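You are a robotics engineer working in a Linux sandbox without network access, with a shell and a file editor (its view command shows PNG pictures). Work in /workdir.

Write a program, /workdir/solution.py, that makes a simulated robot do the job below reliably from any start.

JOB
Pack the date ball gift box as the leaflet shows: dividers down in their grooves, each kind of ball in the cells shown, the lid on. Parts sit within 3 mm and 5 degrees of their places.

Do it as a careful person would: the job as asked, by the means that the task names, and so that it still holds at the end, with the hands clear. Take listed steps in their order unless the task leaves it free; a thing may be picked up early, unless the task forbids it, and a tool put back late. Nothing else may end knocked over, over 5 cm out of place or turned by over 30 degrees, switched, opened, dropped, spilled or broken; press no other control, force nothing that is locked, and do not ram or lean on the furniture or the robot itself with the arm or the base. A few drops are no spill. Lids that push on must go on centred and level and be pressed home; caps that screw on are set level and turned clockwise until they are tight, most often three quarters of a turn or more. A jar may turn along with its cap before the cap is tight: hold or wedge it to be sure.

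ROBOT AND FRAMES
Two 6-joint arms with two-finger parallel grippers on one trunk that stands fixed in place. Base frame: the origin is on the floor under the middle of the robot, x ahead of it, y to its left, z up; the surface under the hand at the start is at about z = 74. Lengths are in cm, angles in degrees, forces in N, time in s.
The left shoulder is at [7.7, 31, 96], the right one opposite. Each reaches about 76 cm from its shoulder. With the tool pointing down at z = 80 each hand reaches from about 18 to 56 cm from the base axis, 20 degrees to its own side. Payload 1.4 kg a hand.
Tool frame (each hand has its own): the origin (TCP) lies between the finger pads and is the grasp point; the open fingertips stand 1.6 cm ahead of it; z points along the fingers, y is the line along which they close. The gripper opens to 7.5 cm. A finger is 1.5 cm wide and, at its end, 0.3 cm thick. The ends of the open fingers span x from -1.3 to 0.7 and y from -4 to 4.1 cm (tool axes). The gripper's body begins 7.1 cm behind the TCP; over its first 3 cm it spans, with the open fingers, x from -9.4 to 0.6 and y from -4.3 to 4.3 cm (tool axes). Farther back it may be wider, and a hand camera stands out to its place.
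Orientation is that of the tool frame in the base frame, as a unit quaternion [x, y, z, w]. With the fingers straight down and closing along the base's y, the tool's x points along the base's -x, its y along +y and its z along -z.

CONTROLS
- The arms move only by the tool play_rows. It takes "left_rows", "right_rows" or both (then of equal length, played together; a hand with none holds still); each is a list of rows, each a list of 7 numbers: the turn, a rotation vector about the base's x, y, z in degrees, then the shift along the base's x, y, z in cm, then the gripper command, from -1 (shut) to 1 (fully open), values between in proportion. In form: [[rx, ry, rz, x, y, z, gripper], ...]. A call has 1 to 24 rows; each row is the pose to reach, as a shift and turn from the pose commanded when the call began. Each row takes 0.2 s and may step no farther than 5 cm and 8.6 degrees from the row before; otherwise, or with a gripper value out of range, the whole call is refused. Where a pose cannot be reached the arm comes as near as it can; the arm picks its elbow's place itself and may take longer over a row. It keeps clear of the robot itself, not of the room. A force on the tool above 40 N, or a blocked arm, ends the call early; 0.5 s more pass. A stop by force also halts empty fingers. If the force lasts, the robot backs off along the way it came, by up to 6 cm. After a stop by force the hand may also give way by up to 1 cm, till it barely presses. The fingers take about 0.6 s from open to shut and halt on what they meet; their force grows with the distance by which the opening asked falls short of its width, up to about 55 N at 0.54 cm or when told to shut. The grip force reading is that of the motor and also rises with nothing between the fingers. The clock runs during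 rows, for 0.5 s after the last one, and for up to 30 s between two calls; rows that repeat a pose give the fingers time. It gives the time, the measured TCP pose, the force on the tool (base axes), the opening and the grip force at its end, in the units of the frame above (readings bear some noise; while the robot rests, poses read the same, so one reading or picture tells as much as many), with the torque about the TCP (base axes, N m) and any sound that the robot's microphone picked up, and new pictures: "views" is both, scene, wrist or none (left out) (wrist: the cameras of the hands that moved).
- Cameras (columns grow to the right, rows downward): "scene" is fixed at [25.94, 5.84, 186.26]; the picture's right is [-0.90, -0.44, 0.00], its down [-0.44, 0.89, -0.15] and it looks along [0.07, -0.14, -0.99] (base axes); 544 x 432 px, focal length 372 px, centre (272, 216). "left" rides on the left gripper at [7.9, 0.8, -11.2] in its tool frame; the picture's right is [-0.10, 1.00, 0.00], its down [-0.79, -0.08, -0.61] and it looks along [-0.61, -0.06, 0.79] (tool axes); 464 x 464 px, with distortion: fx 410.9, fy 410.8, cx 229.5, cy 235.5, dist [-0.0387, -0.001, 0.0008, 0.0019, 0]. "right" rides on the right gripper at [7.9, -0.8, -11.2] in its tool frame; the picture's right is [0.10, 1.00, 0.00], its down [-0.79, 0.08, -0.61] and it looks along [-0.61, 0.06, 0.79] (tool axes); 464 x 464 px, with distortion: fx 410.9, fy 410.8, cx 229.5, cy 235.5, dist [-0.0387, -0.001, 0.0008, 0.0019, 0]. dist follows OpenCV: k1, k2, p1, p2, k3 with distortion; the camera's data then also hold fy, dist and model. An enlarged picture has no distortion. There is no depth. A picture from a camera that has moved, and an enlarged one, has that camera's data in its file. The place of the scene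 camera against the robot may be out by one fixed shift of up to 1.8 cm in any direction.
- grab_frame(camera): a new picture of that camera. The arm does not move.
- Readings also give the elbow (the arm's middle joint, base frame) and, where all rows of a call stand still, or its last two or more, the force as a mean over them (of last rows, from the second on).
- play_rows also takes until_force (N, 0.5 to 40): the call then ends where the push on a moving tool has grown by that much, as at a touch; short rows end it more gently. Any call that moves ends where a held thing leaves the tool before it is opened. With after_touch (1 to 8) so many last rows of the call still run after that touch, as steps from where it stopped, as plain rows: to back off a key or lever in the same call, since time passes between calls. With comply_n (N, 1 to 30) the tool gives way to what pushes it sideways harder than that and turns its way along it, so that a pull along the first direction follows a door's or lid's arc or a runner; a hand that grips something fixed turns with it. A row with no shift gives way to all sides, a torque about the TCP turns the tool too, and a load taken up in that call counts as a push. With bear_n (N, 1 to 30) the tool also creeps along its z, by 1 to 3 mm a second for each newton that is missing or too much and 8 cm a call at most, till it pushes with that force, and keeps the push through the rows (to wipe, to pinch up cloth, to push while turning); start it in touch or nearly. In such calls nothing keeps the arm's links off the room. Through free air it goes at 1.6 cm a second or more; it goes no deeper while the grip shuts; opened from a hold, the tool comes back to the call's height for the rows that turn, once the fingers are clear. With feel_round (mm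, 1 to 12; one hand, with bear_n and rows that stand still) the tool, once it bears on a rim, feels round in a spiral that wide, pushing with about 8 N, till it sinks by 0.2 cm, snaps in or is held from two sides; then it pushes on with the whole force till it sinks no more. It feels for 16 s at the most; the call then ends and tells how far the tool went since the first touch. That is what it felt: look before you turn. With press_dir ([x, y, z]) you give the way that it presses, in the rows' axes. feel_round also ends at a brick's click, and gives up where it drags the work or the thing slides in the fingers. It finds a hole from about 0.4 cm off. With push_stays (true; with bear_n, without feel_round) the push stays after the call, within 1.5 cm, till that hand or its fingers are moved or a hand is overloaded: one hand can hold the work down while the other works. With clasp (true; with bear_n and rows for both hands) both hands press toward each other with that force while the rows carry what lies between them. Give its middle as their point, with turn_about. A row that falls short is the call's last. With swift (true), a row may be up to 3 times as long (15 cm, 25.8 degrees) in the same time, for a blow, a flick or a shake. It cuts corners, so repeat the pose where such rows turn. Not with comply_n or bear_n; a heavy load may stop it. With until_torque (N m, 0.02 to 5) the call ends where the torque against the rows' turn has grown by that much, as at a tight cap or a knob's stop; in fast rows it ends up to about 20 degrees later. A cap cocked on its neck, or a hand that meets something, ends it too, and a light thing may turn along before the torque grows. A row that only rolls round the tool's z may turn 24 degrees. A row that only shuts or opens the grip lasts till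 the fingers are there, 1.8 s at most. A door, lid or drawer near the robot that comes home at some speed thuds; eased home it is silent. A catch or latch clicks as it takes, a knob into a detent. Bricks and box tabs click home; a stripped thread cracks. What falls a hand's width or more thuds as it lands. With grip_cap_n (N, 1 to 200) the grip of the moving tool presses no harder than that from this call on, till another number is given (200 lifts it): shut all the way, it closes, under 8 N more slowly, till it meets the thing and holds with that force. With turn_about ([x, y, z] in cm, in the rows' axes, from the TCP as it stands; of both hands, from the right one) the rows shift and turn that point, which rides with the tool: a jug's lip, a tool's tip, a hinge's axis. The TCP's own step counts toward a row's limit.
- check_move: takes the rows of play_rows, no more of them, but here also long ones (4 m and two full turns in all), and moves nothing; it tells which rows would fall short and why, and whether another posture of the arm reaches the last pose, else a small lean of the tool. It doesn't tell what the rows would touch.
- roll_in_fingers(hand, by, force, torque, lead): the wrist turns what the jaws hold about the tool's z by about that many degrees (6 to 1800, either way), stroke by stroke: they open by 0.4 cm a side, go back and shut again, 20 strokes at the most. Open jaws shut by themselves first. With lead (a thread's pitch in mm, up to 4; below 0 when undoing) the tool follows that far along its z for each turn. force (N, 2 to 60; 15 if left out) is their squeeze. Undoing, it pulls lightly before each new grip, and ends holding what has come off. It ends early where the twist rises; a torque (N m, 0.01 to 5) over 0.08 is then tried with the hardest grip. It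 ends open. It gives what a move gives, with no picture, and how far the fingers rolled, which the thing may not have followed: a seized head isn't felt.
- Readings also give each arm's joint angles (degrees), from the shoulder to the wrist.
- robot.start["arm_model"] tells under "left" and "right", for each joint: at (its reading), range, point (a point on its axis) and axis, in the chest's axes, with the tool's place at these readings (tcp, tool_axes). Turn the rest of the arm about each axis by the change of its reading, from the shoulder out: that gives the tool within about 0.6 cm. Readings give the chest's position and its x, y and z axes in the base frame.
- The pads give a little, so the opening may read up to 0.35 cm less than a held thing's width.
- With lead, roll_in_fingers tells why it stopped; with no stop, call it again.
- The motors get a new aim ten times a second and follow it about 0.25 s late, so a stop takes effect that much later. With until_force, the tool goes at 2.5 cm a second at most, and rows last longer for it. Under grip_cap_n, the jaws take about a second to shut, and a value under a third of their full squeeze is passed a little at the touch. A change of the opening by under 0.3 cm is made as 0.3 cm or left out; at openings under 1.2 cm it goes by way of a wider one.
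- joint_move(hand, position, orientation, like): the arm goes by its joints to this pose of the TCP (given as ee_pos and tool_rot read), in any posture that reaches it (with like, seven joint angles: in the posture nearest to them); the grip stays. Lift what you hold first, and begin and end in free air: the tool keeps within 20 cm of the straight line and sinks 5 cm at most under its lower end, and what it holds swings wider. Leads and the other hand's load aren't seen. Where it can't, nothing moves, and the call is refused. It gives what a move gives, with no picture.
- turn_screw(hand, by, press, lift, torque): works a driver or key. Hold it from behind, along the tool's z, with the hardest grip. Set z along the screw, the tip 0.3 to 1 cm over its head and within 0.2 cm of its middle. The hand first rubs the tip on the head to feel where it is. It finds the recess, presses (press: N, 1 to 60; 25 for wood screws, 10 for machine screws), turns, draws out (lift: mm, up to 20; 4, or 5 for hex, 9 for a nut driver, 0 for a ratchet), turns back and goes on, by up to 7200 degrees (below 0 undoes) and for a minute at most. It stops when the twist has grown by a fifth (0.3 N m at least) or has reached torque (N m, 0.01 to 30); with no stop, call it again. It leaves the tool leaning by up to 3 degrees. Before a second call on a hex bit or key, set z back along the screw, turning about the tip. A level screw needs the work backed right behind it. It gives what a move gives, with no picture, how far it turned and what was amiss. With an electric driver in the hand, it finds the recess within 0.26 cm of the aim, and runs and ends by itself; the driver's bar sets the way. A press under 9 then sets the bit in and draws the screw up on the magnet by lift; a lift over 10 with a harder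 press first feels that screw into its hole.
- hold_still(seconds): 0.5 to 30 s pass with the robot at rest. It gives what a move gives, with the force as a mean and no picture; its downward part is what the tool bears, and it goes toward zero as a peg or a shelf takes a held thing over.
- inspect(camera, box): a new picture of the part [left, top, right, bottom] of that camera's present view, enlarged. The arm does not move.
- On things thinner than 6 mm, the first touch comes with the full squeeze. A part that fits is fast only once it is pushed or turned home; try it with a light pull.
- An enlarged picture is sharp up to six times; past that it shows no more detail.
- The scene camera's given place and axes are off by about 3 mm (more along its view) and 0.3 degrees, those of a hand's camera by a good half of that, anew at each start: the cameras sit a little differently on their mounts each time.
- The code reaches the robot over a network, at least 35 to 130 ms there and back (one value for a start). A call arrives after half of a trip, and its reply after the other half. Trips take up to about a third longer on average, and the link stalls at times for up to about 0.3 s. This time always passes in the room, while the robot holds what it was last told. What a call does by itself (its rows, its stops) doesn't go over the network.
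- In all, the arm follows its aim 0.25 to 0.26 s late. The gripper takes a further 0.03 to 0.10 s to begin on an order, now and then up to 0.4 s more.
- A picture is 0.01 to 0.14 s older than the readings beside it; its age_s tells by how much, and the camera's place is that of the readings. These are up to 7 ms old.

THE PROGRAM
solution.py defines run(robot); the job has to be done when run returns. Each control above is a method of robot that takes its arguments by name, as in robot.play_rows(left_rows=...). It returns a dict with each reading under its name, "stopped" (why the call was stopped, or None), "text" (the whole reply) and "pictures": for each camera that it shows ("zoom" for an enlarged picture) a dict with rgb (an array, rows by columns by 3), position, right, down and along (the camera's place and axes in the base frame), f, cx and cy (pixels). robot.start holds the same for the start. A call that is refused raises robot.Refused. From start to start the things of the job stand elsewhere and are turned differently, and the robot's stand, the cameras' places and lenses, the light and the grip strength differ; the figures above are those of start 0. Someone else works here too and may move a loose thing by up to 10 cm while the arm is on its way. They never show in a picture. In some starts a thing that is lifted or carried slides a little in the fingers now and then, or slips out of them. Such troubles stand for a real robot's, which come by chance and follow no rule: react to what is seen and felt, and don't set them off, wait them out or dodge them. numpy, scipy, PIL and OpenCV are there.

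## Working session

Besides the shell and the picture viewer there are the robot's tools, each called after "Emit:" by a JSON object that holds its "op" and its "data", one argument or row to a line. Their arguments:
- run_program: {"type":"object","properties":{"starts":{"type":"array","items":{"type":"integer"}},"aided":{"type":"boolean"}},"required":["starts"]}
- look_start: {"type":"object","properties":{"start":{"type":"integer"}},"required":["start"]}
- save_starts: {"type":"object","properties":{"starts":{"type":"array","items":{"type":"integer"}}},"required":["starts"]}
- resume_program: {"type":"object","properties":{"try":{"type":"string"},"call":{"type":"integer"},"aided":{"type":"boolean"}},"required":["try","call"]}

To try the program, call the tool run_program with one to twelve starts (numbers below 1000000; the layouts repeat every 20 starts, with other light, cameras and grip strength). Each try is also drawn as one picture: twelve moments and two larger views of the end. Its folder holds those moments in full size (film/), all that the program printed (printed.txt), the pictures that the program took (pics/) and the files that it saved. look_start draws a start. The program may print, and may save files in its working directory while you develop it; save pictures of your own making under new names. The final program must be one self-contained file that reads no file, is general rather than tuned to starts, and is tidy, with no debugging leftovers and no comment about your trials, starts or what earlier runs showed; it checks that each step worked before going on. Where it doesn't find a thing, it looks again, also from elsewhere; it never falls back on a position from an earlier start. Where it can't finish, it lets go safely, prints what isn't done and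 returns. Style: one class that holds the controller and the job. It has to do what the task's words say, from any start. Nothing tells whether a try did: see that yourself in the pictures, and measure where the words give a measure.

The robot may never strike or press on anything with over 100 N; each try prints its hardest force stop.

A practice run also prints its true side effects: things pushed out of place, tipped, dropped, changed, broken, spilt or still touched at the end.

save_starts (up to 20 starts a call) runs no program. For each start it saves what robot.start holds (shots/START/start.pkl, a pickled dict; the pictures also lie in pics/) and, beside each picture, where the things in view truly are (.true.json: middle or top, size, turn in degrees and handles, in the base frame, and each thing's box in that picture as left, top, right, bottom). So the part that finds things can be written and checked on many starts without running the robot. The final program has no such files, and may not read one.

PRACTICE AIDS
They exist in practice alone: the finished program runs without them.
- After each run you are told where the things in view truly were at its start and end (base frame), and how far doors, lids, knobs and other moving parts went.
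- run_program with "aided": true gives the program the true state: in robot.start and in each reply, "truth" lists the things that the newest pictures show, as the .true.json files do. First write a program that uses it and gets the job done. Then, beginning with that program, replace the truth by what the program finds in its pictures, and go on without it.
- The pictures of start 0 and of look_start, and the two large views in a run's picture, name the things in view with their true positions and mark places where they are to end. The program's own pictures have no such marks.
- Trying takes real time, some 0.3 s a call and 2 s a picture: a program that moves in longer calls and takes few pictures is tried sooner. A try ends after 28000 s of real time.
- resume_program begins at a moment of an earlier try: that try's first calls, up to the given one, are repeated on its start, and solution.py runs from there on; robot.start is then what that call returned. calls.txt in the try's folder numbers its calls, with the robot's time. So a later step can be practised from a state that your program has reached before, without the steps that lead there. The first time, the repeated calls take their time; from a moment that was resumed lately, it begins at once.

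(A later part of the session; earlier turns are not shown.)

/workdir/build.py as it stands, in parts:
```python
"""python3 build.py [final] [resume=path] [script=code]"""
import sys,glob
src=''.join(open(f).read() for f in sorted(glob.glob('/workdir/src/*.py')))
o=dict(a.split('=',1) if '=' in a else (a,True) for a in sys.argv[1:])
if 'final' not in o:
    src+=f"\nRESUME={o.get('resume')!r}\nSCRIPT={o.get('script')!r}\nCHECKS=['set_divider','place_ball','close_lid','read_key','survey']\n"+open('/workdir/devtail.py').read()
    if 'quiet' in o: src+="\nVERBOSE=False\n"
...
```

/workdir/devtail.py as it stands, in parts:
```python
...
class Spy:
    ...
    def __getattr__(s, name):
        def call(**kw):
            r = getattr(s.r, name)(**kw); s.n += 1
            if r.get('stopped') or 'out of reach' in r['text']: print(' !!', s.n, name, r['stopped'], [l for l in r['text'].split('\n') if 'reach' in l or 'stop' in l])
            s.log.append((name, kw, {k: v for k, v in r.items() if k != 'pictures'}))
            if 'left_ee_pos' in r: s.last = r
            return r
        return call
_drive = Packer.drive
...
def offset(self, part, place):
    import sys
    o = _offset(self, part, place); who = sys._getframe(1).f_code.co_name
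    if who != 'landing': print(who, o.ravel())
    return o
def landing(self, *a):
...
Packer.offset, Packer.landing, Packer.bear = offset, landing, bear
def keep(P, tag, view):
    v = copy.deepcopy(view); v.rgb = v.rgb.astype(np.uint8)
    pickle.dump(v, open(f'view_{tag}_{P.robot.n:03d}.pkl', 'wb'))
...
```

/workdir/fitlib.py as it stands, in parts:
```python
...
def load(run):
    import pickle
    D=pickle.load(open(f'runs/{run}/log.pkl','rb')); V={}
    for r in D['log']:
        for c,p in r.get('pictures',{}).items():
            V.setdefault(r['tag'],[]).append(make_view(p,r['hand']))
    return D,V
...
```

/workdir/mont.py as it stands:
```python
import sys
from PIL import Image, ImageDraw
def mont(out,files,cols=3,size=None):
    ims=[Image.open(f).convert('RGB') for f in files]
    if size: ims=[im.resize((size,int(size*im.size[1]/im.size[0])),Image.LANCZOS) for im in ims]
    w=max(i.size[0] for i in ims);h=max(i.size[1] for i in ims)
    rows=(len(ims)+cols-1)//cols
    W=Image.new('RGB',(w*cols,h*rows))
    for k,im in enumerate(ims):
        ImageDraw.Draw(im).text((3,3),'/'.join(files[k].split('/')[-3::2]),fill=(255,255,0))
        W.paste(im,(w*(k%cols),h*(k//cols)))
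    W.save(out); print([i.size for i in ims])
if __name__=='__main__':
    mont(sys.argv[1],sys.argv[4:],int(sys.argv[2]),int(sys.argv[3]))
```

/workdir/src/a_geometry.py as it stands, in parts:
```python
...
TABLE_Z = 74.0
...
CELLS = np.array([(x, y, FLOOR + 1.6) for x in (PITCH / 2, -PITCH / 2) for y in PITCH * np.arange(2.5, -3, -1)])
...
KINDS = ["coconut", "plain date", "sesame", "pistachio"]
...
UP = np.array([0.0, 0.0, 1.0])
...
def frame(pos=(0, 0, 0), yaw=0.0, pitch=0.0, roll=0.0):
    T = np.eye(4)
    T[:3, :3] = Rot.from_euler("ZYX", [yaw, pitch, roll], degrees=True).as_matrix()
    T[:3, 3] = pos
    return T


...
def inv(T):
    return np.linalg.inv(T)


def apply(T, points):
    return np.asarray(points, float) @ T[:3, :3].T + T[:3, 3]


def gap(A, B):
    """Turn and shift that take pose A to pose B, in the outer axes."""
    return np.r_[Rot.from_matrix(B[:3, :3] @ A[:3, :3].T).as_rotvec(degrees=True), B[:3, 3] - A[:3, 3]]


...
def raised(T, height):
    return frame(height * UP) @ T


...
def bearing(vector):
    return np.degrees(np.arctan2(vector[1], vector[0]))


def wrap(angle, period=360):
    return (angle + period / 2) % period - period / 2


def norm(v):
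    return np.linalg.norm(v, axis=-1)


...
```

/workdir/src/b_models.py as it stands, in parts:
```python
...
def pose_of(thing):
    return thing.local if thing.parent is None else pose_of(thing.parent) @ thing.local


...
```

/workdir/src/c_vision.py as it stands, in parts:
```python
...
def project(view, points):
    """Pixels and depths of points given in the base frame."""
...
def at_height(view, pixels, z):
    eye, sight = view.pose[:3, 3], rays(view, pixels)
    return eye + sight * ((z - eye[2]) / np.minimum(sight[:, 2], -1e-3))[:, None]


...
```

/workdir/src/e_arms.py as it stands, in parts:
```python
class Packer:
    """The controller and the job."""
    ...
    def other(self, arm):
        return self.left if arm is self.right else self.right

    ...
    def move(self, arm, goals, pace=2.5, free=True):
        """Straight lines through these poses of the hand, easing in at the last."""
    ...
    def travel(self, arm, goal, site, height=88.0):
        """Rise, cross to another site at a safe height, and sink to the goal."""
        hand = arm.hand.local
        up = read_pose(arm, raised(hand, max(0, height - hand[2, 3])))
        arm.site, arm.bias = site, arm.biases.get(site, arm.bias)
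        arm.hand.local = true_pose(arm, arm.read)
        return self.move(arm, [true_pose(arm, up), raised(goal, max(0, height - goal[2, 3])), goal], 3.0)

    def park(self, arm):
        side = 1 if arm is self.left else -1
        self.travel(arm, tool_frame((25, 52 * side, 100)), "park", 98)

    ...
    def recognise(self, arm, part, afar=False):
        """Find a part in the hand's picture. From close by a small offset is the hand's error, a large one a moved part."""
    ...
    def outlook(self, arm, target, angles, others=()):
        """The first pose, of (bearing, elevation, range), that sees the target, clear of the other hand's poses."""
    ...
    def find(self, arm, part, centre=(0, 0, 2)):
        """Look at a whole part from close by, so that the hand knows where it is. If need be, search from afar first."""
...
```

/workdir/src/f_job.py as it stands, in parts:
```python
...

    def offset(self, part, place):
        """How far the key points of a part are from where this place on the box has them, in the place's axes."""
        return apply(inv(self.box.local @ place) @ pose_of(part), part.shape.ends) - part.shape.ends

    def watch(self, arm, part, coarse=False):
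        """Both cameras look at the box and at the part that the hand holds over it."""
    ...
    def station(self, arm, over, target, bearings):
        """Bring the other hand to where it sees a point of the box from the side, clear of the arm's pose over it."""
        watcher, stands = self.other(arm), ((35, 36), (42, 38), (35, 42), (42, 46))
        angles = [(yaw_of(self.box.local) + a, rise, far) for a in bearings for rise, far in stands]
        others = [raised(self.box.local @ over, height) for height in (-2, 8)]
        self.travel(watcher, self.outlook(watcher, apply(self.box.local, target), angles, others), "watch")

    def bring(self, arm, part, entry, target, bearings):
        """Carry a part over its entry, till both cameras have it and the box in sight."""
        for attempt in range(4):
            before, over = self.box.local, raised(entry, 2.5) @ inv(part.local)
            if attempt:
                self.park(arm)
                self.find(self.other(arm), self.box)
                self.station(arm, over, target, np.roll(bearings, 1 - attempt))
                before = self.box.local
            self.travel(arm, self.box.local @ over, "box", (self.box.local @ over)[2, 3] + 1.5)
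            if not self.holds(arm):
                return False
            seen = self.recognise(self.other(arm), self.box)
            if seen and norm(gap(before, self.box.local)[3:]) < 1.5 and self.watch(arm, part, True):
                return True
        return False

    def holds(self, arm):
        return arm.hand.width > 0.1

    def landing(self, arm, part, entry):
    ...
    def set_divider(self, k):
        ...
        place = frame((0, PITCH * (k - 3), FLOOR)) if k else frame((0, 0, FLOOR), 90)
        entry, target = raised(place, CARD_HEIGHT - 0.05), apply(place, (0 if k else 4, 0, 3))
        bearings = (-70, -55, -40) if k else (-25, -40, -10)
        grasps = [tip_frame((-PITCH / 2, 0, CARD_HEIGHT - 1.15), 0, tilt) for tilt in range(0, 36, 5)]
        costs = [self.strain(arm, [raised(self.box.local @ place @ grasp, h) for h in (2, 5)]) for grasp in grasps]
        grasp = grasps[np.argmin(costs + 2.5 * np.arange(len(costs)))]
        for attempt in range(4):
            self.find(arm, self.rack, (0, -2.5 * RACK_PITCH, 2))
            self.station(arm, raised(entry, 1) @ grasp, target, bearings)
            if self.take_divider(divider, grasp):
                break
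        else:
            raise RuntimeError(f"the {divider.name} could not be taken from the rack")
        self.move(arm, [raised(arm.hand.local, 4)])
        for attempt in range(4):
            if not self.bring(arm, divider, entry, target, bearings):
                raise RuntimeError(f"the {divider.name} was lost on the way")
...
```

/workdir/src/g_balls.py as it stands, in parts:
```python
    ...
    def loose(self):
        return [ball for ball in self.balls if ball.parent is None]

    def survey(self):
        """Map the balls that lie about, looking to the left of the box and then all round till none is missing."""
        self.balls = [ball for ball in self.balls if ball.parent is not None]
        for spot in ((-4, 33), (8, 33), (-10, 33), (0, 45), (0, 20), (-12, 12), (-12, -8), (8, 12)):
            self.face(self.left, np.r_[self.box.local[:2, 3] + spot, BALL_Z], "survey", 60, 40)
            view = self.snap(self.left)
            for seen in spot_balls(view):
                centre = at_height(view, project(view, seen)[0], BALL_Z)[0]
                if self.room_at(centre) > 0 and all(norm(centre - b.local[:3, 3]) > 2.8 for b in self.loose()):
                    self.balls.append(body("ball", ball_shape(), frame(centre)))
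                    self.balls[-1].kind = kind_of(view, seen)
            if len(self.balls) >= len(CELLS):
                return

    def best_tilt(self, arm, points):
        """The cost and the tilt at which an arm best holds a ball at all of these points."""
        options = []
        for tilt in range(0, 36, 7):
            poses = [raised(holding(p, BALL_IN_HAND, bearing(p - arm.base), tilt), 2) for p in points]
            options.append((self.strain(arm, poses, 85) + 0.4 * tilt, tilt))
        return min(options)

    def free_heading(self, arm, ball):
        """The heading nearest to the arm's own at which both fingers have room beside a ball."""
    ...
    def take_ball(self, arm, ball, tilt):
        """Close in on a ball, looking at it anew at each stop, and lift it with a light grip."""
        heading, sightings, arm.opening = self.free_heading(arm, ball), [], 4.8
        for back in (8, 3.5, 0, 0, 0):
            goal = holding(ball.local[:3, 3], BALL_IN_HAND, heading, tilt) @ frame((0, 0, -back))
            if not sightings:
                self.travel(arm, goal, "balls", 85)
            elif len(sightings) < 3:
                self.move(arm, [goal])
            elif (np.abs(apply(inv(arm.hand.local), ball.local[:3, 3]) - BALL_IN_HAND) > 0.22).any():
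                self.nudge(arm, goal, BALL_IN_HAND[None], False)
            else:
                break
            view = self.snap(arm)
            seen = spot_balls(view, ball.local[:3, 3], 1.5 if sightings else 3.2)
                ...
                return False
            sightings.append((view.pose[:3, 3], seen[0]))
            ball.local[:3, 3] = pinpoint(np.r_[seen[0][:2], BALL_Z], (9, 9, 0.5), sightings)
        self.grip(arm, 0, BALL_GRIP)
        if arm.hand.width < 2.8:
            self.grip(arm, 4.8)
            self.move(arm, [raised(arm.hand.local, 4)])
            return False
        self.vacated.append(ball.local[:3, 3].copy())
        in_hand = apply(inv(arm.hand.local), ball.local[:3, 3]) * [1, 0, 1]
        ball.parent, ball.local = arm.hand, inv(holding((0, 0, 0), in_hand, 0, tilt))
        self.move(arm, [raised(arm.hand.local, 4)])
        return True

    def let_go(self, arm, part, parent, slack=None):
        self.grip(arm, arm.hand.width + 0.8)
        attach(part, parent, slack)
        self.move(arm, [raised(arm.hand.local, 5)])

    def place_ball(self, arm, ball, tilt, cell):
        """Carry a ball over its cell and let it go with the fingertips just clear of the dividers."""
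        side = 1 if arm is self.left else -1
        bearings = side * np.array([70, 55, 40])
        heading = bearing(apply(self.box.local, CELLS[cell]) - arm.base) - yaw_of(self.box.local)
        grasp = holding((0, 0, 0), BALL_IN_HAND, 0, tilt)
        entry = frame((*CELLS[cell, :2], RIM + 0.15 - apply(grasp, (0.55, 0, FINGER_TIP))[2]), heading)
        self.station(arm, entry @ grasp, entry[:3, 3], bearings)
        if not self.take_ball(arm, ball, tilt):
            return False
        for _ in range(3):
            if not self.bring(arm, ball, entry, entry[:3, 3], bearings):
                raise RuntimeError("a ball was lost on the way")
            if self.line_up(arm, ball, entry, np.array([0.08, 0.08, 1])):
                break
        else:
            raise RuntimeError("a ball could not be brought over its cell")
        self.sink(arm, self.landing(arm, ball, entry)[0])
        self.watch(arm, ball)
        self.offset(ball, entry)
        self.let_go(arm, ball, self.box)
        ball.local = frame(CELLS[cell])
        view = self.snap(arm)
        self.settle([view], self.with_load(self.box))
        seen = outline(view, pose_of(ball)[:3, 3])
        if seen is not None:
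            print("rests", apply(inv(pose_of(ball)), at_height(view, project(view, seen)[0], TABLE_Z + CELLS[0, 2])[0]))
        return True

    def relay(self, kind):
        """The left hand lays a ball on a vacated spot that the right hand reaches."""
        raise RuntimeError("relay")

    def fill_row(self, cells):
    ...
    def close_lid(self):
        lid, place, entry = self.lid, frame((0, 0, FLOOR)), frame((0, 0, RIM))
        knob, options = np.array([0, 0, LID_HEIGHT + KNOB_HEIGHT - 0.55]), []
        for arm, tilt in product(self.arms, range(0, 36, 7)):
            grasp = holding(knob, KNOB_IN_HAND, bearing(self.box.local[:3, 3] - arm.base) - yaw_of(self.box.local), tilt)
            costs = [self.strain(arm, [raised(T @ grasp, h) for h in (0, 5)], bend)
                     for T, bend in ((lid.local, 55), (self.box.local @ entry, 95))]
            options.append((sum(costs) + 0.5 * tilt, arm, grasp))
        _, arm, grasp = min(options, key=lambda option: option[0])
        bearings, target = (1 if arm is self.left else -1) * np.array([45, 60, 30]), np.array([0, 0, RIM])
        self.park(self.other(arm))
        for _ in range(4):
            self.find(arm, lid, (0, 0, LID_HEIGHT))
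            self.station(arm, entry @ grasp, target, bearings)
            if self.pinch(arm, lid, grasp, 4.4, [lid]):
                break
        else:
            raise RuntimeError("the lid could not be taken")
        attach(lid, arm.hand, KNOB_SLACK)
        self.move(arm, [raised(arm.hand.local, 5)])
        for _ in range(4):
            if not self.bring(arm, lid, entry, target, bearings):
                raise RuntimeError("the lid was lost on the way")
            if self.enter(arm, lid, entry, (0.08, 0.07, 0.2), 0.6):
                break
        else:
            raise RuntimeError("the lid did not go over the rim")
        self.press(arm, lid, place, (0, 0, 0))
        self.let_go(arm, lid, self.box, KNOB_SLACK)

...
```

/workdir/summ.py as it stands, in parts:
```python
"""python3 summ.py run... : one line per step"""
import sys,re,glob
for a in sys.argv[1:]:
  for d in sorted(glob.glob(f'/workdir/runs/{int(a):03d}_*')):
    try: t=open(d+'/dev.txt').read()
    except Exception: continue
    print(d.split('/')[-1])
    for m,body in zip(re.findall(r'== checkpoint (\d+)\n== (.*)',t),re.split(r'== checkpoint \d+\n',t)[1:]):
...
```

```bash
cd /workdir && cat > ed.py <<'E'
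def sub(p,old,new):
    s=open(p).read(); assert s.count(old)==1,(p,old,s.count(old)); open(p,'w').write(s.replace(old,new))
def cut(p,a,b,new):
    s=open(p).read(); i=s.index(a); j=s.index(b,i) if b else len(s); open(p,'w').write(s[:i]+new+s[j:])
A,B,C,CC,D,E_,F,G=['/workdir/src/'+n for n in ('a_geometry.py','b_models.py','c_vision.py','cc_balls.py','d_setup.py','e_arms.py','f_job.py','g_balls.py')]
T='/workdir/devtail.py'
E
python3 - <<'E'
from ed import *
sub(F,'''        self.travel(watcher, self.outlook(watcher, apply(self.box.local, target), angles, others), "watch")
''','''        goal = self.outlook(watcher, apply(self.box.local, target), angles, others)
        if norm(gap(watcher.hand.local, goal)[3:]) > 1.5:
            self.travel(watcher, goal, "watch")
''')
cut(F,"    def bring(","    def holds(",'''    def bring(self, arm, part, entry, target, bearings):
        """Carry a part over its entry, till both cameras have it and the box in sight."""
        for attempt in range(4):
            over = raised(entry, 2.5) @ inv(part.local)
            if attempt:
                self.park(arm)
                self.find(self.other(arm), self.box)
                self.station(arm, raised(over, -2.5), target, np.roll(bearings, 1 - attempt))
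            before = self.box.local
            self.travel(arm, before @ over, "box", (before @ over)[2, 3] + 1.5)
            if not self.holds(arm):
                return False
            if self.other(arm).site != "watch":
                self.station(arm, raised(over, -2.5), target, bearings)
            seen = self.recognise(self.other(arm), self.box)
            if seen and norm(gap(before, self.box.local)[3:]) < 1.5 and self.watch(arm, part, True):
                return True
        return False

''')
sub(F,"for height in (-2, 8)]","for height in (-1, 6)]")
sub(F,"self.station(arm, raised(entry, 1) @ grasp, target, bearings)","self.station(arm, entry @ grasp, target, bearings)")
sub(G,'''        self.station(arm, entry @ grasp, entry[:3, 3], bearings)
''','''        if arm is self.left:
            self.station(arm, entry @ grasp, entry[:3, 3], bearings)
        else:
            self.park(self.left)
''')
sub(G,'''self.travel(arm, goal, "balls", 85)''','''self.travel(arm, goal, "box", 85)''')
sub(G,'''BALL_Z], "survey", 60, 40)''','''BALL_Z], "box", 60, 40)''')
sub(G,"        heading, sightings, arm.opening = self.free_heading(arm, ball), [], 4.8\n","        heading, mapped, sightings, arm.opening = self.free_heading(arm, ball), ball.local[:2, 3].copy(), [], 4.8\n")
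sub(G,"self.vacated.append(ball.local[:3, 3].copy())","self.vacated.append(np.r_[mapped, ball.local[2, 3]])")
sub(G,'''        raise RuntimeError("relay")
''','''        arm = self.left
        spots = [p for p in self.vacated if all(norm(p - ball.local[:3, 3]) > 4.5 for ball in self.loose())]
        spot = min(spots, key=lambda p: self.best_tilt(self.right, [p]))
        (_, tilt), ball = min(((self.best_tilt(arm, [ball.local[:3, 3], spot]), ball)
                               for ball in self.loose() if ball.kind == kind), key=lambda option: option[0])
        self.park(self.right)
        if not self.take_ball(arm, ball, tilt):
            return self.survey()
        goal = frame(spot + 0.15 * UP, bearing(spot - arm.base)) @ inv(ball.local)
        self.travel(arm, raised(goal, 1.5), "box", goal[2, 3] + 5.5)
        self.move(arm, [goal], free=False)
        self.let_go(arm, ball, None)
''')
sub(T,"            if 'left_ee_pos' in r: s.last = r\n","            if 'left_ee_pos' in r: s.last = r\n            if r.get('truth'): s.truth = r['truth']\n")
sub(T,"    if who != 'landing': print(who, o.ravel())\n","""    if who != 'landing': print(who, o.ravel(), *true_offset(self, part, place))
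""")
sub(T,"def offset(self, part, place):","""def true_offset(P, part, place):
    t = getattr(P.robot, '__dict__', {}).get('truth') or []
    box = [b for b in t if b['name'] == 'wooden gift box']
    if not box or part.kind is None: return []
    B = frame((*box[0]['centre'][:2], 74), wrap(box[0]['yaw'] + 90, 180)) @ place
    c = [apply(inv(B), b['centre']) for b in t if 'ball' in b['name']]
    return ['true', min(c, key=norm)] if c and min(map(norm, c)) < 3 else []
def offset(self, part, place):""")
sub(T,"def keep(P, tag, view):","""_take, _let, _survey = Packer.take_ball, Packer.let_go, Packer.survey
def take_ball(self, arm, ball, tilt):
    print('take', arm.name, KINDS[ball.kind], ball.local[:3, 3], tilt); ok = _take(self, arm, ball, tilt)
    print('took', ok, 'width', arm.hand.width, 'force', self.robot.last[arm.name + '_finger_force'], 'in hand', ball.local[:3, 3]); return ok
def survey(self):
    _survey(self); print('surveyed', len(self.loose()), [(b.kind, *b.local[:2, 3].round().astype(int).tolist()) for b in self.loose()])
Packer.take_ball, Packer.survey = take_ball, survey
_pin = pinpoint
def pinpoint(guess, spread, sightings):
    c = _pin(guess, spread, sightings); print(' pin', c, 'seen', *[s - c for e, s in sightings[-2:]]); return c
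def keep(P, tag, view):""")
sub('build.py',"'read_key','survey']","'relay']")
sub(G,'''            print("rests", apply(inv(pose_of(ball)), at_height(view, project(view, seen)[0], TABLE_Z + CELLS[0, 2])[0]))''','''            print("rests", apply(inv(pose_of(ball)), at_height(view, project(view, seen)[0], TABLE_Z + CELLS[0, 2])[0]), *true_offset(self, ball, ball.local))''')
E
python3 build.py
```

```text
1424 lines
```

Emit:
{"op": "run_program", "data": {
  "starts": [11,16],
  "aided": true
}}

```text
start 11: the program ran to its end; ended at 56 s after 27 calls; force stops 0; side effects: none; picture: runs/022_start11/film.png
truly, at the start (base frame, cm): wooden gift box middle [34.4, -5.8, 75.5], turned -92.0 degrees; long divider middle [40.5, -27.3, 76.3], turned -9.0 degrees; short divider middle [40.0, -30.3, 76.3], turned -9.0 degrees; short divider middle [39.5, -33.4, 76.3], turned -9.0 degrees; short divider middle [39.0, -36.4, 76.3], turned -9.0 degrees; short divider middle [38.5, -39.5, 76.3], turned -9.0 degrees; short divider middle [38.0, -42.6, 76.3], turned -9.0 degrees; coconut ball middle [53.6, 36.8, 75.6], turned -179.0 degrees; plain date ball middle [36.6, 25.1, 76.0], turned -99.0 degrees; pistachio ball middle [32.1, 32.3, 76.0], turned 40.0 degrees; coconut ball middle [37.9, 30.8, 76.0], turned -89.0 degrees; plain date ball middle [43.9, 25.2, 76.0], turned 88.0 degrees; sesame ball middle [25.1, 30.8, 76.0], turned 134.0 degrees; pistachio ball middle [31.1, 25.3, 76.0], turned 81.0 degrees; coconut ball middle [40.0, 39.7, 75.6], turned -29.0 degrees; plain date ball middle [44.3, 19.2, 76.0], turned -83.0 degrees
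truly, at the end (base frame, cm): wooden gift box middle [34.4, -5.8, 75.5], turned -92.0 degrees; long divider middle [40.5, -27.3, 76.3], turned -9.0 degrees; short divider middle [40.0, -30.3, 76.3], turned -9.0 degrees; short divider middle [39.5, -33.4, 76.3], turned -9.0 degrees; short divider middle [39.0, -36.4, 76.3], turned -9.0 degrees; short divider middle [38.5, -39.5, 76.3], turned -9.0 degrees; short divider middle [38.0, -42.6, 76.3], turned -9.0 degrees; coconut ball middle [53.6, 36.8, 75.6], turned -179.0 degrees; plain date ball middle [36.6, 25.1, 76.0], turned -99.0 degrees; sesame ball middle [25.4, 39.0, 75.6], turned -80.0 degrees; pistachio ball middle [32.1, 32.3, 76.0], turned 40.0 degrees; coconut ball middle [37.9, 30.8, 76.0], turned -89.0 degrees; plain date ball middle [43.9, 25.2, 76.0], turned 88.0 degrees; sesame ball middle [25.1, 30.8, 76.0], turned 134.0 degrees; pistachio ball middle [31.1, 25.3, 76.0], turned 81.0 degrees; coconut ball middle [40.0, 39.7, 75.6], turned -29.0 degrees
FAILED RuntimeError('the rack was not found')
cpu 8 calls 27

start 16: the program ran to its end; ended at 782 s after 513 calls; force stops 0; side effects: gift date1 is still touched; picture: runs/022_start16/film.png
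truly, at the start (base frame, cm): wooden gift box middle [45.9, -14.5, 75.5], turned -93.0 degrees; long divider middle [42.1, -35.1, 76.3], turned 1.0 degrees; short divider middle [42.2, -38.2, 76.3], turned 1.0 degrees; short divider middle [42.2, -41.3, 76.3], turned 1.0 degrees; short divider middle [42.3, -44.4, 76.3], turned 1.0 degrees; short divider middle [42.3, -47.5, 76.3], turned 1.0 degrees; short divider middle [42.3, -50.6, 76.3], turned 1.0 degrees; coconut ball middle [55.3, 28.9, 75.6], turned 172.0 degrees; plain date ball middle [41.7, 28.8, 75.6], turned 68.0 degrees; sesame ball middle [36.4, 19.1, 76.0], turned 125.0 degrees; pistachio ball middle [54.7, 21.3, 76.0], turned 61.0 degrees; coconut ball middle [47.0, 29.8, 75.6], turned -89.0 degrees; plain date ball middle [49.0, 14.9, 76.0], turned -28.0 degrees; sesame ball middle [32.7, 29.9, 75.6], turned -169.0 degrees; pistachio ball middle [43.3, 22.0, 76.0], turned -127.0 degrees; coconut ball middle [48.3, 9.4, 76.0], turned -8.0 degrees
truly, at the end (base frame, cm): wooden gift box middle [42.1, -16.1, 75.5], turned -93.0 degrees; long divider middle [42.1, -16.1, 75.9], turned 87.0 degrees; short divider middle [41.6, -25.3, 75.9], turned -2.0 degrees; short divider middle [41.8, -20.8, 75.9], turned -3.0 degrees; short divider middle [42.0, -16.2, 75.9], turned -3.0 degrees; coconut ball middle [55.3, 28.9, 75.6], turned 172.0 degrees; plain date ball middle [41.7, 28.8, 75.6], turned 68.0 degrees; pistachio ball middle [54.7, 21.3, 76.0], turned 61.0 degrees; coconut ball middle [47.0, 29.8, 75.6], turned -89.0 degrees; plain date ball middle [43.7, -27.6, 80.7], turned -71.0 degrees; sesame ball middle [32.7, 29.9, 75.6], turned -169.0 degrees; pistachio ball middle [43.3, 22.0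, 76.0], turned -127.0 degrees; sesame ball middle [44.8, -13.9, 76.4], turned 63.0 degrees; pistachio ball middle [43.8, -19.1, 76.5], turned -8.0 degrees; window lid middle [61.0, -14.5, 78.1], turned -88.0 degrees; divider rest middle [42.2, -42.5, 74.9], turned -89.0 degrees
FAILED RuntimeError('a ball was lost on the way')
cpu 54 calls 513
```

```bash
cd /workdir; python3 summ.py 22; grep -v '^  [rl] ' runs/022_start11/dev.txt | cut -c1-170 | tail -42 | head -32
```

```text
022_start11
  c17 set_divider 0: fits 15 align 0 plunges 0 bear  stops 1 
   RuntimeError: the rack was not found
022_start16
  c21 set_divider 0: fits 26 align 12 plunges 2 bear 6,10,14,0 stops 0 [-0.05 0.04 -0. -0.05 0.03 0.02]
  c80 set_divider 1: fits 18 align 6 plunges 1 bear 6,10,14,0 stops 0 [ 0. -0.11 0. 0. 0. 0.03]
  c119 set_divider 2: fits 18 align 5 plunges 1 bear 6,10,14,18,0 stops 0 [ 0. -0.08 0.03 -0. 0.04 0.01]
  c160 set_divider 3: fits 21 align 11 plunges 2 bear 6,10,14,0 stops 0 [ 0. -0.09 0.02 0. -0.07 0. ]
  c217 set_divider 4: fits 18 align 5 plunges 1 bear 6,10,14,18,0 stops 0 [-0. -0.02 0.01 -0. -0.08 0.02]
  c259 set_divider 5: fits 18 align 6 plunges 1 bear 6,10,14,18,0 stops 0 [ 0.02 -0.03 -0.01 0.02 -0.09 0. ]
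  c302 place_ball 21 2: fits 0 align 0 plunges 0 bear  stops 7 
  c326 place_ball 35 2: fits 0 align 0 plunges 0 bear  stops 6 
  c346 place_ball 28 3: fits 0 align 0 plunges 0 bear  stops 0 
  c356 place_ball 21 2: fits 9 align 9 plunges 0 bear  stops 0 
  c392 place_ball 28 3: fits 9 align 7 plunges 0 bear  stops 0 
  c424 place_ball 28 0: fits 8 align 5 plunges 0 bear  stops 0 
  c449 place_ball 35 1: fits 9 align 6 plunges 0 bear  stops 0 
  c477 place_ball 35 5: fits 34 align 0 plunges 0 bear  stops 0 
   RuntimeError: a ball was lost on the way
 fit013 c9 0.0s lid:177/0.82 r=0.82[ 0.24 -0.06  0.09  0.11  0.16 -0.03]
 fit014 c9 0.0s lid:180/0.84 r=0.84[ 0.29 -0.03  0.36  0.12  1.79 -0.03]
 fit015 c9 0.0s lid:180/0.83 r=0.83[ 0.16 -0.03 -0.19  0.1  -1.47 -0.02]
 fit016 c9 0.0s lid:176/0.82 r=0.82[-0.06 -0.03 -0.02 -0.01  0.02 -0.  ]
 fit017 c15 0.0s box:377/0.85 l=0.85[ 5.11  1.6   0.83  0.6  -1.9  -0.41]
 fit018 c15 0.0s box:220/0.48 l=0.48[ 4.97  1.57  0.9   0.6  -1.08 -0.43]
 fit019 c15 0.0s box:254/0.53 l=0.53[ 4.76  1.62  2.47  0.64 -1.72 -0.39]
 fit020 c15 0.0s box:382/0.86 l=0.86[ 0.16  0.03  0.05  0.01 -0.06  0.01]
surveyed 12 [(1, 35, 27), (1, 43, 21), (0, 37, 33), (1, 42, 27), (0, 39, 41), (3, 33, 22), (1, 25, 41), (3, 30, 27), (2, 24, 33), (3, 31, 34), (2, 24, 21), (0, 52, 38)]
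== checkpoint 17
== set_divider 0
 fit021 c19 0.1s rac:130/0.75 sho:15/0.34 r=0.54[ 0.36 -1.77 -0.67  0.42 -0.32 -0.24]
 fit022 c19 0.1s rac:129/0.75 sho:16/0.35 r=0.54[ 0.39 -1.73 -0.03 -1.9   0.24 -0.22]
 fit023 c19 0.1s rac:86/0.51 sho:16/0.31 r=0.40[ 1.28  0.15  0.35 -2.18 -0.34  0.47]
 fit024 c21 0.1s rac:54/0.43 sho:26/0.57 r=0.40[ 0.39 -1.45 -0.16 -0.49 -0.33 -0.28]
 fit025 c21 0.1s rac:42/0.33 sho:28/0.62 r=0.39[ 0.57 -1.56  0.49 -1.91 -0.58 -0.42]
 fit026 c21 0.1s rac:37/0.31 sho:0/0.00 r=0.26[ 0.67 -1.4  -0.03 -0.79 -0.45 -0.28]
 fit027 c23 0.1s rac:101/0.69 sho:17/0.59 r=0.59[ 0.84 -1.4  -0.41 -0.17 -0.03 -0.13]
 fit028 c23 0.1s rac:101/0.69 sho:18/0.62 r=0.60[ 0.83 -1.36 -0.47 -1.75 -0.01 -0.13]
 fit029 c23 0.1s rac:84/0.53 sho:14/0.47 r=0.51[ 1.11 -1.68 -0.71  0.75 -0.55 -0.23]
 !! 24 play_rows None ["right hand out of reach, approached as far as the arm can: row 4 (row 4: the arm would meet the robot's body; short by 1.1 cm and 3.0 degrees)"]
 fit030 c25 0.1s rac:63/0.37 sho:11/0.34 r=0.21[ 0.59 -1.7  -2.93 -0.91  1.16 -0.25]
 fit031 c25 0.1s rac:64/0.38 sho:11/0.35 r=0.21[ 0.54 -1.64 -0.21 -2.43  0.13 -0.23]
 fit032 c25 0.1s rac:63/0.37 sho:13/0.41 r=0.22[ 0.57 -1.77 -5.62  0.62  2.25 -0.28]
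 fit033 c27 0.1s rac:82/0.59 sho:30/0.60 r=0.54[ 0.77 -1.32 -0.59  1.1  -0.55 -0.19]
 fit034 c27 0.1s rac:82/0.59 sho:30/0.60 r=0.54[ 0.8  -1.27  0.07 -1.2   0.07 -0.18]
 fit035 c27 0.1s rac:53/0.36 sho:28/0.58 r=0.35[ 1.46 -0.65 -0.16  0.31 -0.37 -0.09]
Traceback (most recent call last):
  File "solution.py", line 1417, in run
    exec(SCRIPT) if SCRIPT else P.pack()
                                ~~~~~~^^
  File "solution.py", line 1302, in pack
```

```bash
cd /workdir && cat > tr.py <<'E'
"""python3 tr.py rundir : changes of the true state"""
import sys,pickle,numpy as np
log=pickle.load(open(sys.argv[1]+'/log.pkl','rb')); last={}
for n,(name,kw,r) in enumerate(log):
    for t in r.get('truth') or []:
        if t['name'] in ('wooden gift box','window lid','divider rest','steel tray','tray','leaflet','lid board') :
            c=np.array([*t['centre'],t['yaw']/4]); k=t['name']
            if k in last and np.abs(c-last[k]).max()>0.25: print(n+1,name,k,last[k],'->',c)
            if k not in last or np.abs(c-last[k]).max()>0.25: last[k]=c
E
python3 tr.py runs/022_start16; python3 mont.py v/m.png 3 420 runs/022_start11/fit021.jpg runs/022_start11/fit027.jpg runs/022_start11/pics/$(ls runs/022_start11/pics | grep left.png | sed -n 4p); sed -n '/checkpoint 302/,/checkpoint 392/p' runs/022_start16/dev.txt | cut -c1-190
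```

```text
67 play_rows wooden gift box [ 45.9  -14.5   75.5  -23.25] -> [ 45.6  -14.6   75.5  -23.25]
70 play_rows wooden gift box [ 45.6  -14.6   75.5  -23.25] -> [ 45.2 -15.   75.5 -23. ]
109 play_rows wooden gift box [ 45.2 -15.   75.5 -23. ] -> [ 44.8  -15.    75.5  -23.25]
147 play_rows wooden gift box [ 44.8  -15.    75.5  -23.25] -> [ 44.2 -15.2  75.5 -23.5]
207 play_rows wooden gift box [ 44.2 -15.2  75.5 -23.5] -> [ 43.7 -15.4  75.5 -23.5]
246 play_rows wooden gift box [ 43.7 -15.4  75.5 -23.5] -> [ 42.9 -15.7  75.5 -23.5]
286 play_rows wooden gift box [ 42.9 -15.7  75.5 -23.5] -> [ 42.6  -15.9   75.5  -23.25]
289 play_rows wooden gift box [ 42.6  -15.9   75.5  -23.25] -> [ 42.1  -16.1   75.5  -23.25]
== checkpoint 302
== place_ball 21 2
  l c303 dq[-56.27   6.31 -16.24  30.98  27.88   9.5 ] err[-0.16  0.37 -0.54  0.46 -0.34 -0.34] xyz[0.03 0.03 0.03] sd -0.11 0.6
take right sesame [34.63 11.6  75.85] 21
  r c304 dq[ 19.76  -4.54   4.44 -12.46  -7.81 -35.37] err[-0.06  0.    0.16  0.23  0.11 -0.03] xyz[-0.05 -0.2  -0.1 ] sd -0.04 1.07
 pin [36.96 14.58 75.61] seen [ 0.1   0.15 -0.17]
  r c306 dq[ -0.25  14.99 -14.72  -0.7   -0.21  -0.29] err[-0.12 -0.04  0.36 -0.1  -0.3   0.1 ] xyz[-0.09 -0.14 -0.14] sd -0.03 1.07
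 pin [37.34 14.5  75.43] seen [-0.28  0.23 -0.  ] [ 0.26  0.04 -0.19]
  r c308 dq[-0.32  6.49 -3.84 -2.93  0.15 -0.47] err[ 0.08  0.13 -0.38  0.74  0.22  0.15] xyz[-0.09 -0.09  0.  ] sd -0.07 1.05
  r c310 dq[-0.   -3.89 -2.59  6.48 -0.   -0.  ] err[ 0.04 -0.06  0.48 -0.31 -0.08 -0.09] xyz[-0.12 -0.08 -0.17] sd -0.05 1.04
took False width 4.8 force 0.0 in hand [37.34 14.5  75.43]
 !! 311 play_rows None ['left hand out of reach, approached as far as the arm can: row 11 (row 11: the arm would meet the other arm; short by 1.4 cm and 0.0 degrees)']
  l c311 dq[ 60.08 -10.37   8.96  -7.92   3.25  61.02] err[-7.61 -2.82  3.67  0.63 -1.58 -7.91] xyz[-0.67  4.14 -0.36] sd -0.11 0.6
 !! 313 play_rows None ['left hand out of reach, approached as far as the arm can: row 2 (row 2: the arm would meet the other arm; short by 2.7 cm and 1.0 degrees)']
  l c313 dq[  0.77  30.22 -38.4    6.34   0.55   1.04] err[ -0.78 -29.78  37.7   -6.4   -0.49  -0.97] xyz[-12.63   3.95  -0.22] sd -0.11 0.6
 !! 315 play_rows None ['left hand out of reach, approached as far as the arm can: row 2 (row 2: the arm would meet the other arm; short by 2.1 cm and 1.0 degrees)']
  l c315 dq[13.78 -9.51  7.87  0.74  2.34 13.84] err[-13.26   9.46  -7.93  -0.68  -2.16 -13.14] xyz[ 5.78  4.02 -0.19] sd -0.11 0.6
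  l c317 dq[-17.83   7.77  -8.6   -0.87  -2.51 -17.67] err[ 0.09 -0.45  0.18 -0.91  0.54 -0.05] xyz[0.28 0.12 0.16] sd -0.11 0.6
 !! 319 play_rows None ['left hand out of reach, approached as far as the arm can: row 4 (row 4: the arm would meet the other arm; short by 0.6 cm and 0.0 degrees)']
  l c319 dq[ 40.99  18.34 -23.21   7.69   5.42  40.65] err[-26.34 -17.36  22.09  -6.58  -3.16 -25.62] xyz[ 0.98 17.82  0.13] sd -0.11 0.6
 !! 321 play_rows None ['left hand out of reach, approached as far as the arm can: row 2 (row 2: the arm would meet the other arm; short by 2.9 cm and 0.0 degrees)']
  l c321 dq[ 49.05  12.75 -15.72   7.41   5.56  48.35] err[-49.03 -12.79  15.74  -7.45  -5.53 -48.36] xyz[13.9  25.84  0.14] sd -0.11 0.6
 !! 323 play_rows None ['left hand out of reach, approached as far as the arm can: row 2 (row 2: the arm would meet the other arm; short by 2.6 cm and 2.0 degrees)']
  l c323 dq[ 59.22  42.55 -55.52   8.56   8.3   26.35] err[-59.13 -42.53  55.34  -8.32  -8.3  -26.34] xyz[14.14 39.42  3.47] sd -0.11 0.6
 !! 325 play_rows None ['left hand out of reach, approached as far as the arm can: row 2 (row 2: the arm would meet the other arm; short by 3.1 cm and 1.0 degrees)']
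  l c325 dq[ 31.33  37.25 -45.79   4.69   9.04  29.59] err[-31.09 -37.25  45.8   -4.73  -8.84 -29.61] xyz[-4.82 25.85  3.49] sd -0.11 0.6
surveyed 9 [(0, 45, 32), (2, 31, 32), (0, 53, 31), (2, 35, 21), (3, 52, 24), (3, 41, 24), (1, 40, 31), (1, 52, 12), (1, 47, 17)]
== checkpoint 326
== place_ball 35 2
  l c327 dq[-53.41   6.1   -4.48   7.61  -2.06 -53.63] err[ 0.38 -0.38  0.81 -0.64  0.57  0.32] xyz[-0.01 -0.08 -0.12] sd -0.11 0.6
take right sesame [34.98 21.29 75.85] 35
  r c328 dq[  5.62 -12.96  21.47 -22.7    0.22   0.27] err[ 0.25  0.03 -0.07 -0.29  0.49  0.42] xyz[-0.03  0.18  0.08] sd -0.06 1.03
  r c330 dq[-0.   -3.68 -3.99  7.66 -0.   -0.  ] err[-0.05 -0.08  0.21 -0.12 -0.08 -0.17] xyz[ 0.   -0.07 -0.04] sd -0.03 1.02
took False width 4.8 force 0.1 in hand [34.98 21.29 75.85]
 !! 331 play_rows None ['left hand out of reach, approached as far as the arm can: row 12 (row 12: the arm would meet the other arm; short by 1.2 cm and 0.0 degrees)']
  l c331 dq[ 63.29 -11.54  10.54  -7.27   2.3   63.  ] err[-7.1  -2.96  3.04  1.14 -1.19 -6.91] xyz[-0.7   3.95 -0.03] sd -0.11 0.6
  l c333 dq[  0.29  30.4  -37.9    6.01   0.14  -0.02] err[-0.29  0.16 -0.68 -0.6   1.12  0.03] xyz[0.61 0.37 0.2 ] sd -0.11 0.6
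 !! 335 play_rows None ['left hand out of reach, approached as far as the arm can: row 5 (row 5: the arm would meet the other arm; short by 1.7 cm and 0.0 degrees)']
  l c335 dq[ 13.3  -39.47  46.34  -5.06   0.78  12.83] err[ -9.1   19.48 -19.3   -2.87  -0.43  -8.05] xyz[10.99  0.24  0.12] sd -0.11 0.6
  l c337 dq[-21.95  -2.2    2.71   1.33  -4.2  -22.76] err[ 0.24 -1.28  1.28  1.11  0.01 -0.64] xyz[-1.05 -0.11  0.06] sd -0.11 0.6
 !! 339 play_rows None ['left hand out of reach, approached as far as the arm can: row 6 (row 6: the arm would meet the other arm; short by 2.0 cm and 0.0 degrees)']
  l c339 dq[ 40.82  19.14 -24.24   5.67   5.91  41.29] err[-20.54 -15.53  19.71  -5.09   1.54 -19.72] xyz[ 0.91 15.55  0.27] sd -0.11 0.6
 !! 341 play_rows None ['left hand out of reach, approached as far as the arm can: row 2 (row 2: the arm would meet the other arm; short by 2.8 cm and 0.0 degrees)']
  l c341 dq[ 43.29  10.9  -13.35   5.9    0.82  42.37] err[-43.21 -10.92  13.33  -5.91  -0.75 -42.46] xyz[13.83 23.59  0.27] sd -0.11 0.6
 !! 343 play_rows None ['left hand out of reach, approached as far as the arm can: row 2 (row 2: the arm would meet the other arm; short by 2.6 cm and 2.0 degrees)']
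  l c343 dq[ 53.45  40.72 -53.17   7.03   3.53  20.37] err[-53.14 -40.73  53.13  -7.03  -2.9  -20.14] xyz[14.12 37.22  3.56] sd -0.11 0.6
 !! 345 play_rows None ['left hand out of reach, approached as far as the arm can: row 2 (row 2: the arm would meet the other arm; short by 3.1 cm and 1.0 degrees)']
  l c345 dq[ 25.29  35.45 -43.65   3.4    3.67  23.4 ] err[-25.25 -35.44  43.61  -3.42  -3.66 -23.4 ] xyz[-4.85 23.67  3.56] sd -0.11 0.6
surveyed 11 [(0, 45, 32), (0, 53, 31), (3, 42, 24), (1, 47, 18), (2, 31, 32), (3, 52, 24), (2, 35, 21), (1, 40, 31), (1, 53, 11), (3, 40, 12), (0, 46, 12)]
== checkpoint 346
== place_ball 28 3
  l c347 dq[-59.3    4.28  -2.37   6.33  -7.24 -59.83] err[ 0.57 -1.18  2.56  3.1  -1.63 -0.08] xyz[-1.27 -2.08 -0.31] sd -0.11 0.6
take right pistachio [40.06 11.97 75.85] 28
  r c348 dq[-9.99 -0.21  6.35 -0.   -0.55 -0.34] err[ 0.11  0.06  0.17 -0.34 -0.16  0.04] xyz[-0.09  0.11 -0.09] sd -0.05 1.0
  r c350 dq[-0.   -3.4  -4.56  7.96 -0.   -0.  ] err[-0.05 -0.08 -0.12  0.16 -0.08 -0.14] xyz[ 0.03 -0.01  0.11] sd -0.02 0.99
took False width 4.8 force 0.0 in hand [40.06 11.97 75.85]
  l c351 dq[ 63.04 -10.72   8.77 -10.96   4.47  63.41] err[ 0.4   0.36 -0.66  0.73  0.51  0.39] xyz[-0.05 -0.06  0.13] sd -0.22 0.53
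  l c353 dq[ -7.24  27.03 -34.06   6.35  -1.5   -7.23] err[ 0.02 -0.26 -0.11  0.08  0.22 -0.27] xyz[-0.01  0.08  0.22] sd -0.13 0.58
  l c355 dq[ 12.99 -39.03  45.65  -5.68   1.68  13.1 ] err[-0.22 -0.32 -0.21  0.01  0.08 -0.05] xyz[0.1  0.08 0.21] sd -0.04 0.52
surveyed 12 [(1, 53, 12), (1, 48, 18), (2, 35, 12), (0, 45, 32), (3, 53, 24), (3, 42, 24), (3, 40, 12), (2, 35, 21), (1, 40, 31), (0, 47, 12), (0, 53, 31), (2, 31, 32)]
== checkpoint 356
== place_ball 21 2
  l c357 dq[-69.38  24.2  -21.95   6.39  -3.78 -69.31] err[ 0.29 -0.19  0.22  0.08 -0.13  0.12] xyz[ 0.04 -0.23  0.01] sd 0.02 0.55
take right sesame [34.63 11.65 75.85] 21
  r c358 dq[4.4  3.05 2.31 2.1  0.09 0.13] err[ 0.14  0.03 -0.12  0.   -0.    0.17] xyz[-0.06  0.12  0.04] sd -0.03 0.98
 pin [36.39 13.55 76.36] seen [-0.18 -0.27  0.31]
  r c360 dq[ -0.58  11.76 -10.58  -1.13  -0.17  -0.58] err[ 0.01 -0.05  0.21 -0.06 -0.24  0.05] xyz[-0.11 -0.03 -0.06] sd -0.02 0.99
 pin [36.45 13.3  76.54] seen [-0.24 -0.02  0.14] [-0.01 -0.22  0.18]
  r c362 dq[-0.28  5.39 -2.18 -3.35  0.13 -0.27] err[-0.09  0.05 -0.3   0.26 -0.06  0.15] xyz[0.08 0.02 0.08] sd -0.03 0.98
 pin [36.51 13.22 76.55] seen [-0.06 -0.14  0.17] [ 0.02 -0.16  0.07]
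  r c365 dq[-0.   -3.87 -2.92  6.79 -0.   -0.  ] err[-0.09  0.05  0.44 -0.16 -0.1  -0.1 ] xyz[-0.07 -0.19 -0.25] sd -0.05 0.99
took True width 3.25 force 2.7 in hand [0.18 0.   1.18]
  r c366 dq[-29.64 -14.42  24.38  -9.72   0.29   0.81] err[-0.11 -0.1   0.22 -0.02  0.03 -0.32] xyz[-0.05 -0.15 -0.03] sd -0.02 1.01
  l c367 dq[ 70.22  -1.21  12.01 -36.04 -23.13   4.53] err[-0.21  0.02  0.33 -0.21 -0.07 -0.14] xyz[ 0.03  0.14 -0.17] sd 0.02 0.55
 fit140 c368 0.1s box:148/0.70 sho:13/0.39 l=0.60[-0.02  0.23  1.72 -0.08 -0.27 -0.17]
 fit141 c368 0.1s box:100/0.40 sho:20/0.67 l=0.41[-0.16  0.18  1.72 -0.2   0.08 -0.23]
 fit142 c368 0.1s box:112/0.59 sho:0/0.00 l=0.50[ 0.04  0.32  0.05 -0.06  0.07 -0.13]
 fit143 c368 0.0s box:146/0.69 sho:16/0.48 l=0.60[ 0.01 -0.04 -0.01 -0.01 -0.02 -0.01]
 fit144 c370 0.2s box:163/0.62 sho:28/0.68 r=0.61[ 0.27  0.07  0.31 -0.16  0.71 -0.05] l=0.60[ 0.11  0.22 -0.08  0.1  -0.13  0.09]
 pin [ 46.79 -10.14  80.28] seen [-0.04 -0.02  0.04]
align 3.48 [-0.88  0.82  0.  ]
  r c371 dq[-1.05  3.07  0.   -2.23  0.   -0.54] err[-0.02  0.11  0.13 -0.2   0.02  0.16] xyz[-0.03 -0.02 -0.12] sd -0.05 0.99
align 0.54 [-0.04 -0.07  0.  ]
 fit145 c373 0.1s box:149/0.64 sho:24/0.51 r=0.64[ 0.02  0.1   0.09 -0.04  0.11  0.01] l=0.60[-0.01 -0.   -0.02  0.01 -0.02 -0.  ]
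 pin [ 47.17 -10.75  78.23] seen [-0. -0.  0.]
align 0.56 [-0.03  0.13 -0.  ]
  r c374 dq[ 0.   -0.51  0.    0.   -0.19  0.  ] err[ 0.06  0.33 -0.05  0.45  0.05  0.08] xyz[-0.24 -0.07 -0.25] sd -0.15 1.06
  r c375 dq[0.   0.   0.   0.   0.55 0.  ] err[-0.08  0.02  0.05 -0.07 -0.26 -0.1 ] xyz[-0.01  0.01 -0.03] sd -0.15 1.06
align 0.66 [-0.18  0.06  0.  ]
  r c376 dq[0.   0.   0.   0.25 0.   0.  ] err[ 0.05  0.02 -0.04  0.52 -0.08  0.09] xyz[-0.21 -0.02 -0.04] sd -0.14 1.06
  r c377 dq[ 0.    0.    0.   -1.22  0.   -0.75] err[-0.09  0.02 -0.07  0.43 -0.    0.05] xyz[-0.1  -0.11 -0.02] sd -0.14 1.06
align 0.71 [-0.11  0.    0.  ]
  r c378 dq[0.   0.   0.   0.43 0.   0.  ] err[ 0.   -0.06  0.03  0.02 -0.   -0.1 ] xyz[-0.01 -0.01  0.03] sd -0.14 1.06
  r c379 dq[ 0.    0.    0.   -0.72  0.    0.  ] err[-0.01  0.03 -0.17 -0.15  0.   -0.  ] xyz[0.16 0.06 0.07] sd -0.14 1.06
align 0.87 [ 0.13 -0.02  0.  ]
  r c380 dq[ 0.   -0.19  0.   -0.38  0.   -0.29] err[-0.03  0.09 -0.02 -0.06  0.01 -0.12] xyz[ 0.03 -0.02 -0.05] sd -0.16 1.07
  r c381 dq[0.   0.21 0.   0.76 0.   0.62] err[ 0.03  0.14 -0.01  0.35 -0.01 -0.21] xyz[-0.17 -0.06 -0.12] sd -0.2 1.05
align 0.56 [-0.13 -0.01  0.  ]
  r c382 dq[ 0.   -0.42  0.    0.38  0.   -0.29] err[-0.04 -0.08 -0.08  0.15 -0.02 -0.2 ] xyz[ 0.03 -0.03  0.08] sd -0.17 1.03
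  r c383 dq[ 0.    0.38  0.   -0.85  0.    0.7 ] err[ 0.07  0.21 -0.09  0.37  0.01 -0.4 ] xyz[-0.15 -0.05 -0.14] sd -0.23 0.99
align 0.58 [-0.06 -0.01  0.  ]
 fit146 c385 0.1s box:146/0.62 sho:26/0.55 r=0.64[ 0.03 -0.03  0.    0.02 -0.02  0.01] l=0.58[ 0.   -0.02 -0.01 -0.    0.01 -0.03]
 pin [ 47.19 -10.89  78.25] seen [-0.03 -0.02  0.03]
align 0.59 [-0.07 -0.01 -0.  ]
  r c386 dq[0.   0.59 0.   0.   0.   0.  ] err[ 0.03 -0.27  0.04 -0.25 -0.05  0.02] xyz[0.13 0.1  0.19] sd -0.23 0.99
  r c387 dq[0.   0.57 0.   0.   0.   0.  ] err[ 0.03 -0.25  0.06 -0.24 -0.01  0.  ] xyz[0.11 0.08 0.17] sd -0.23 0.99
 fit147 c389 0.1s box:148/0.64 sho:24/0.52 r=0.62[ 0.01  0.02 -0.1   0.03 -0.08 -0.  ] l=0.59[ 0.   -0.02  0.01 -0.02  0.01 -0.  ]
 pin [ 47.13 -10.9   77.82] seen [-0.03 -0.02  0.03]
place_ball [ 0.04 -0.02 -0.02]
  r c391 dq[-0.   -5.53 -4.22  9.75 -0.   -0.  ] err[-0.05 -0.24 -0.06 -0.54  0.02 -0.1 ] xyz[0.3  0.08 0.24] sd -0.15 0.94
 fit148 c392 0.1s box:99/0.74 sho:11/0.46 r=0.64[-0.03  0.03 -0.07 -0.03  0.05 -0.15]
rests [ 0.29  0.1  -0.  ]
== checkpoint 392Traceback (most recent call last):
  File "/workdir/mont.py", line 14, in <module>
    mont(sys.argv[1],sys.argv[4:],int(sys.argv[2]),int(sys.argv[3]))
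    ~~~~^^^^^^^^^^^^^^^^^^^^^^^^^^^^^^^^^^^^^^^^^^^^^^^^^^^^^^^^^^^^
  File "/workdir/mont.py", line 4, in mont
    ims=[Image.open(f).convert('RGB') for f in files]
         ~~~~~~~~~~^^^
    fp = builtins.open(filename, "rb")
IsADirectoryError: [Errno 21] Is a directory: 'runs/022_start11/pics/'
```

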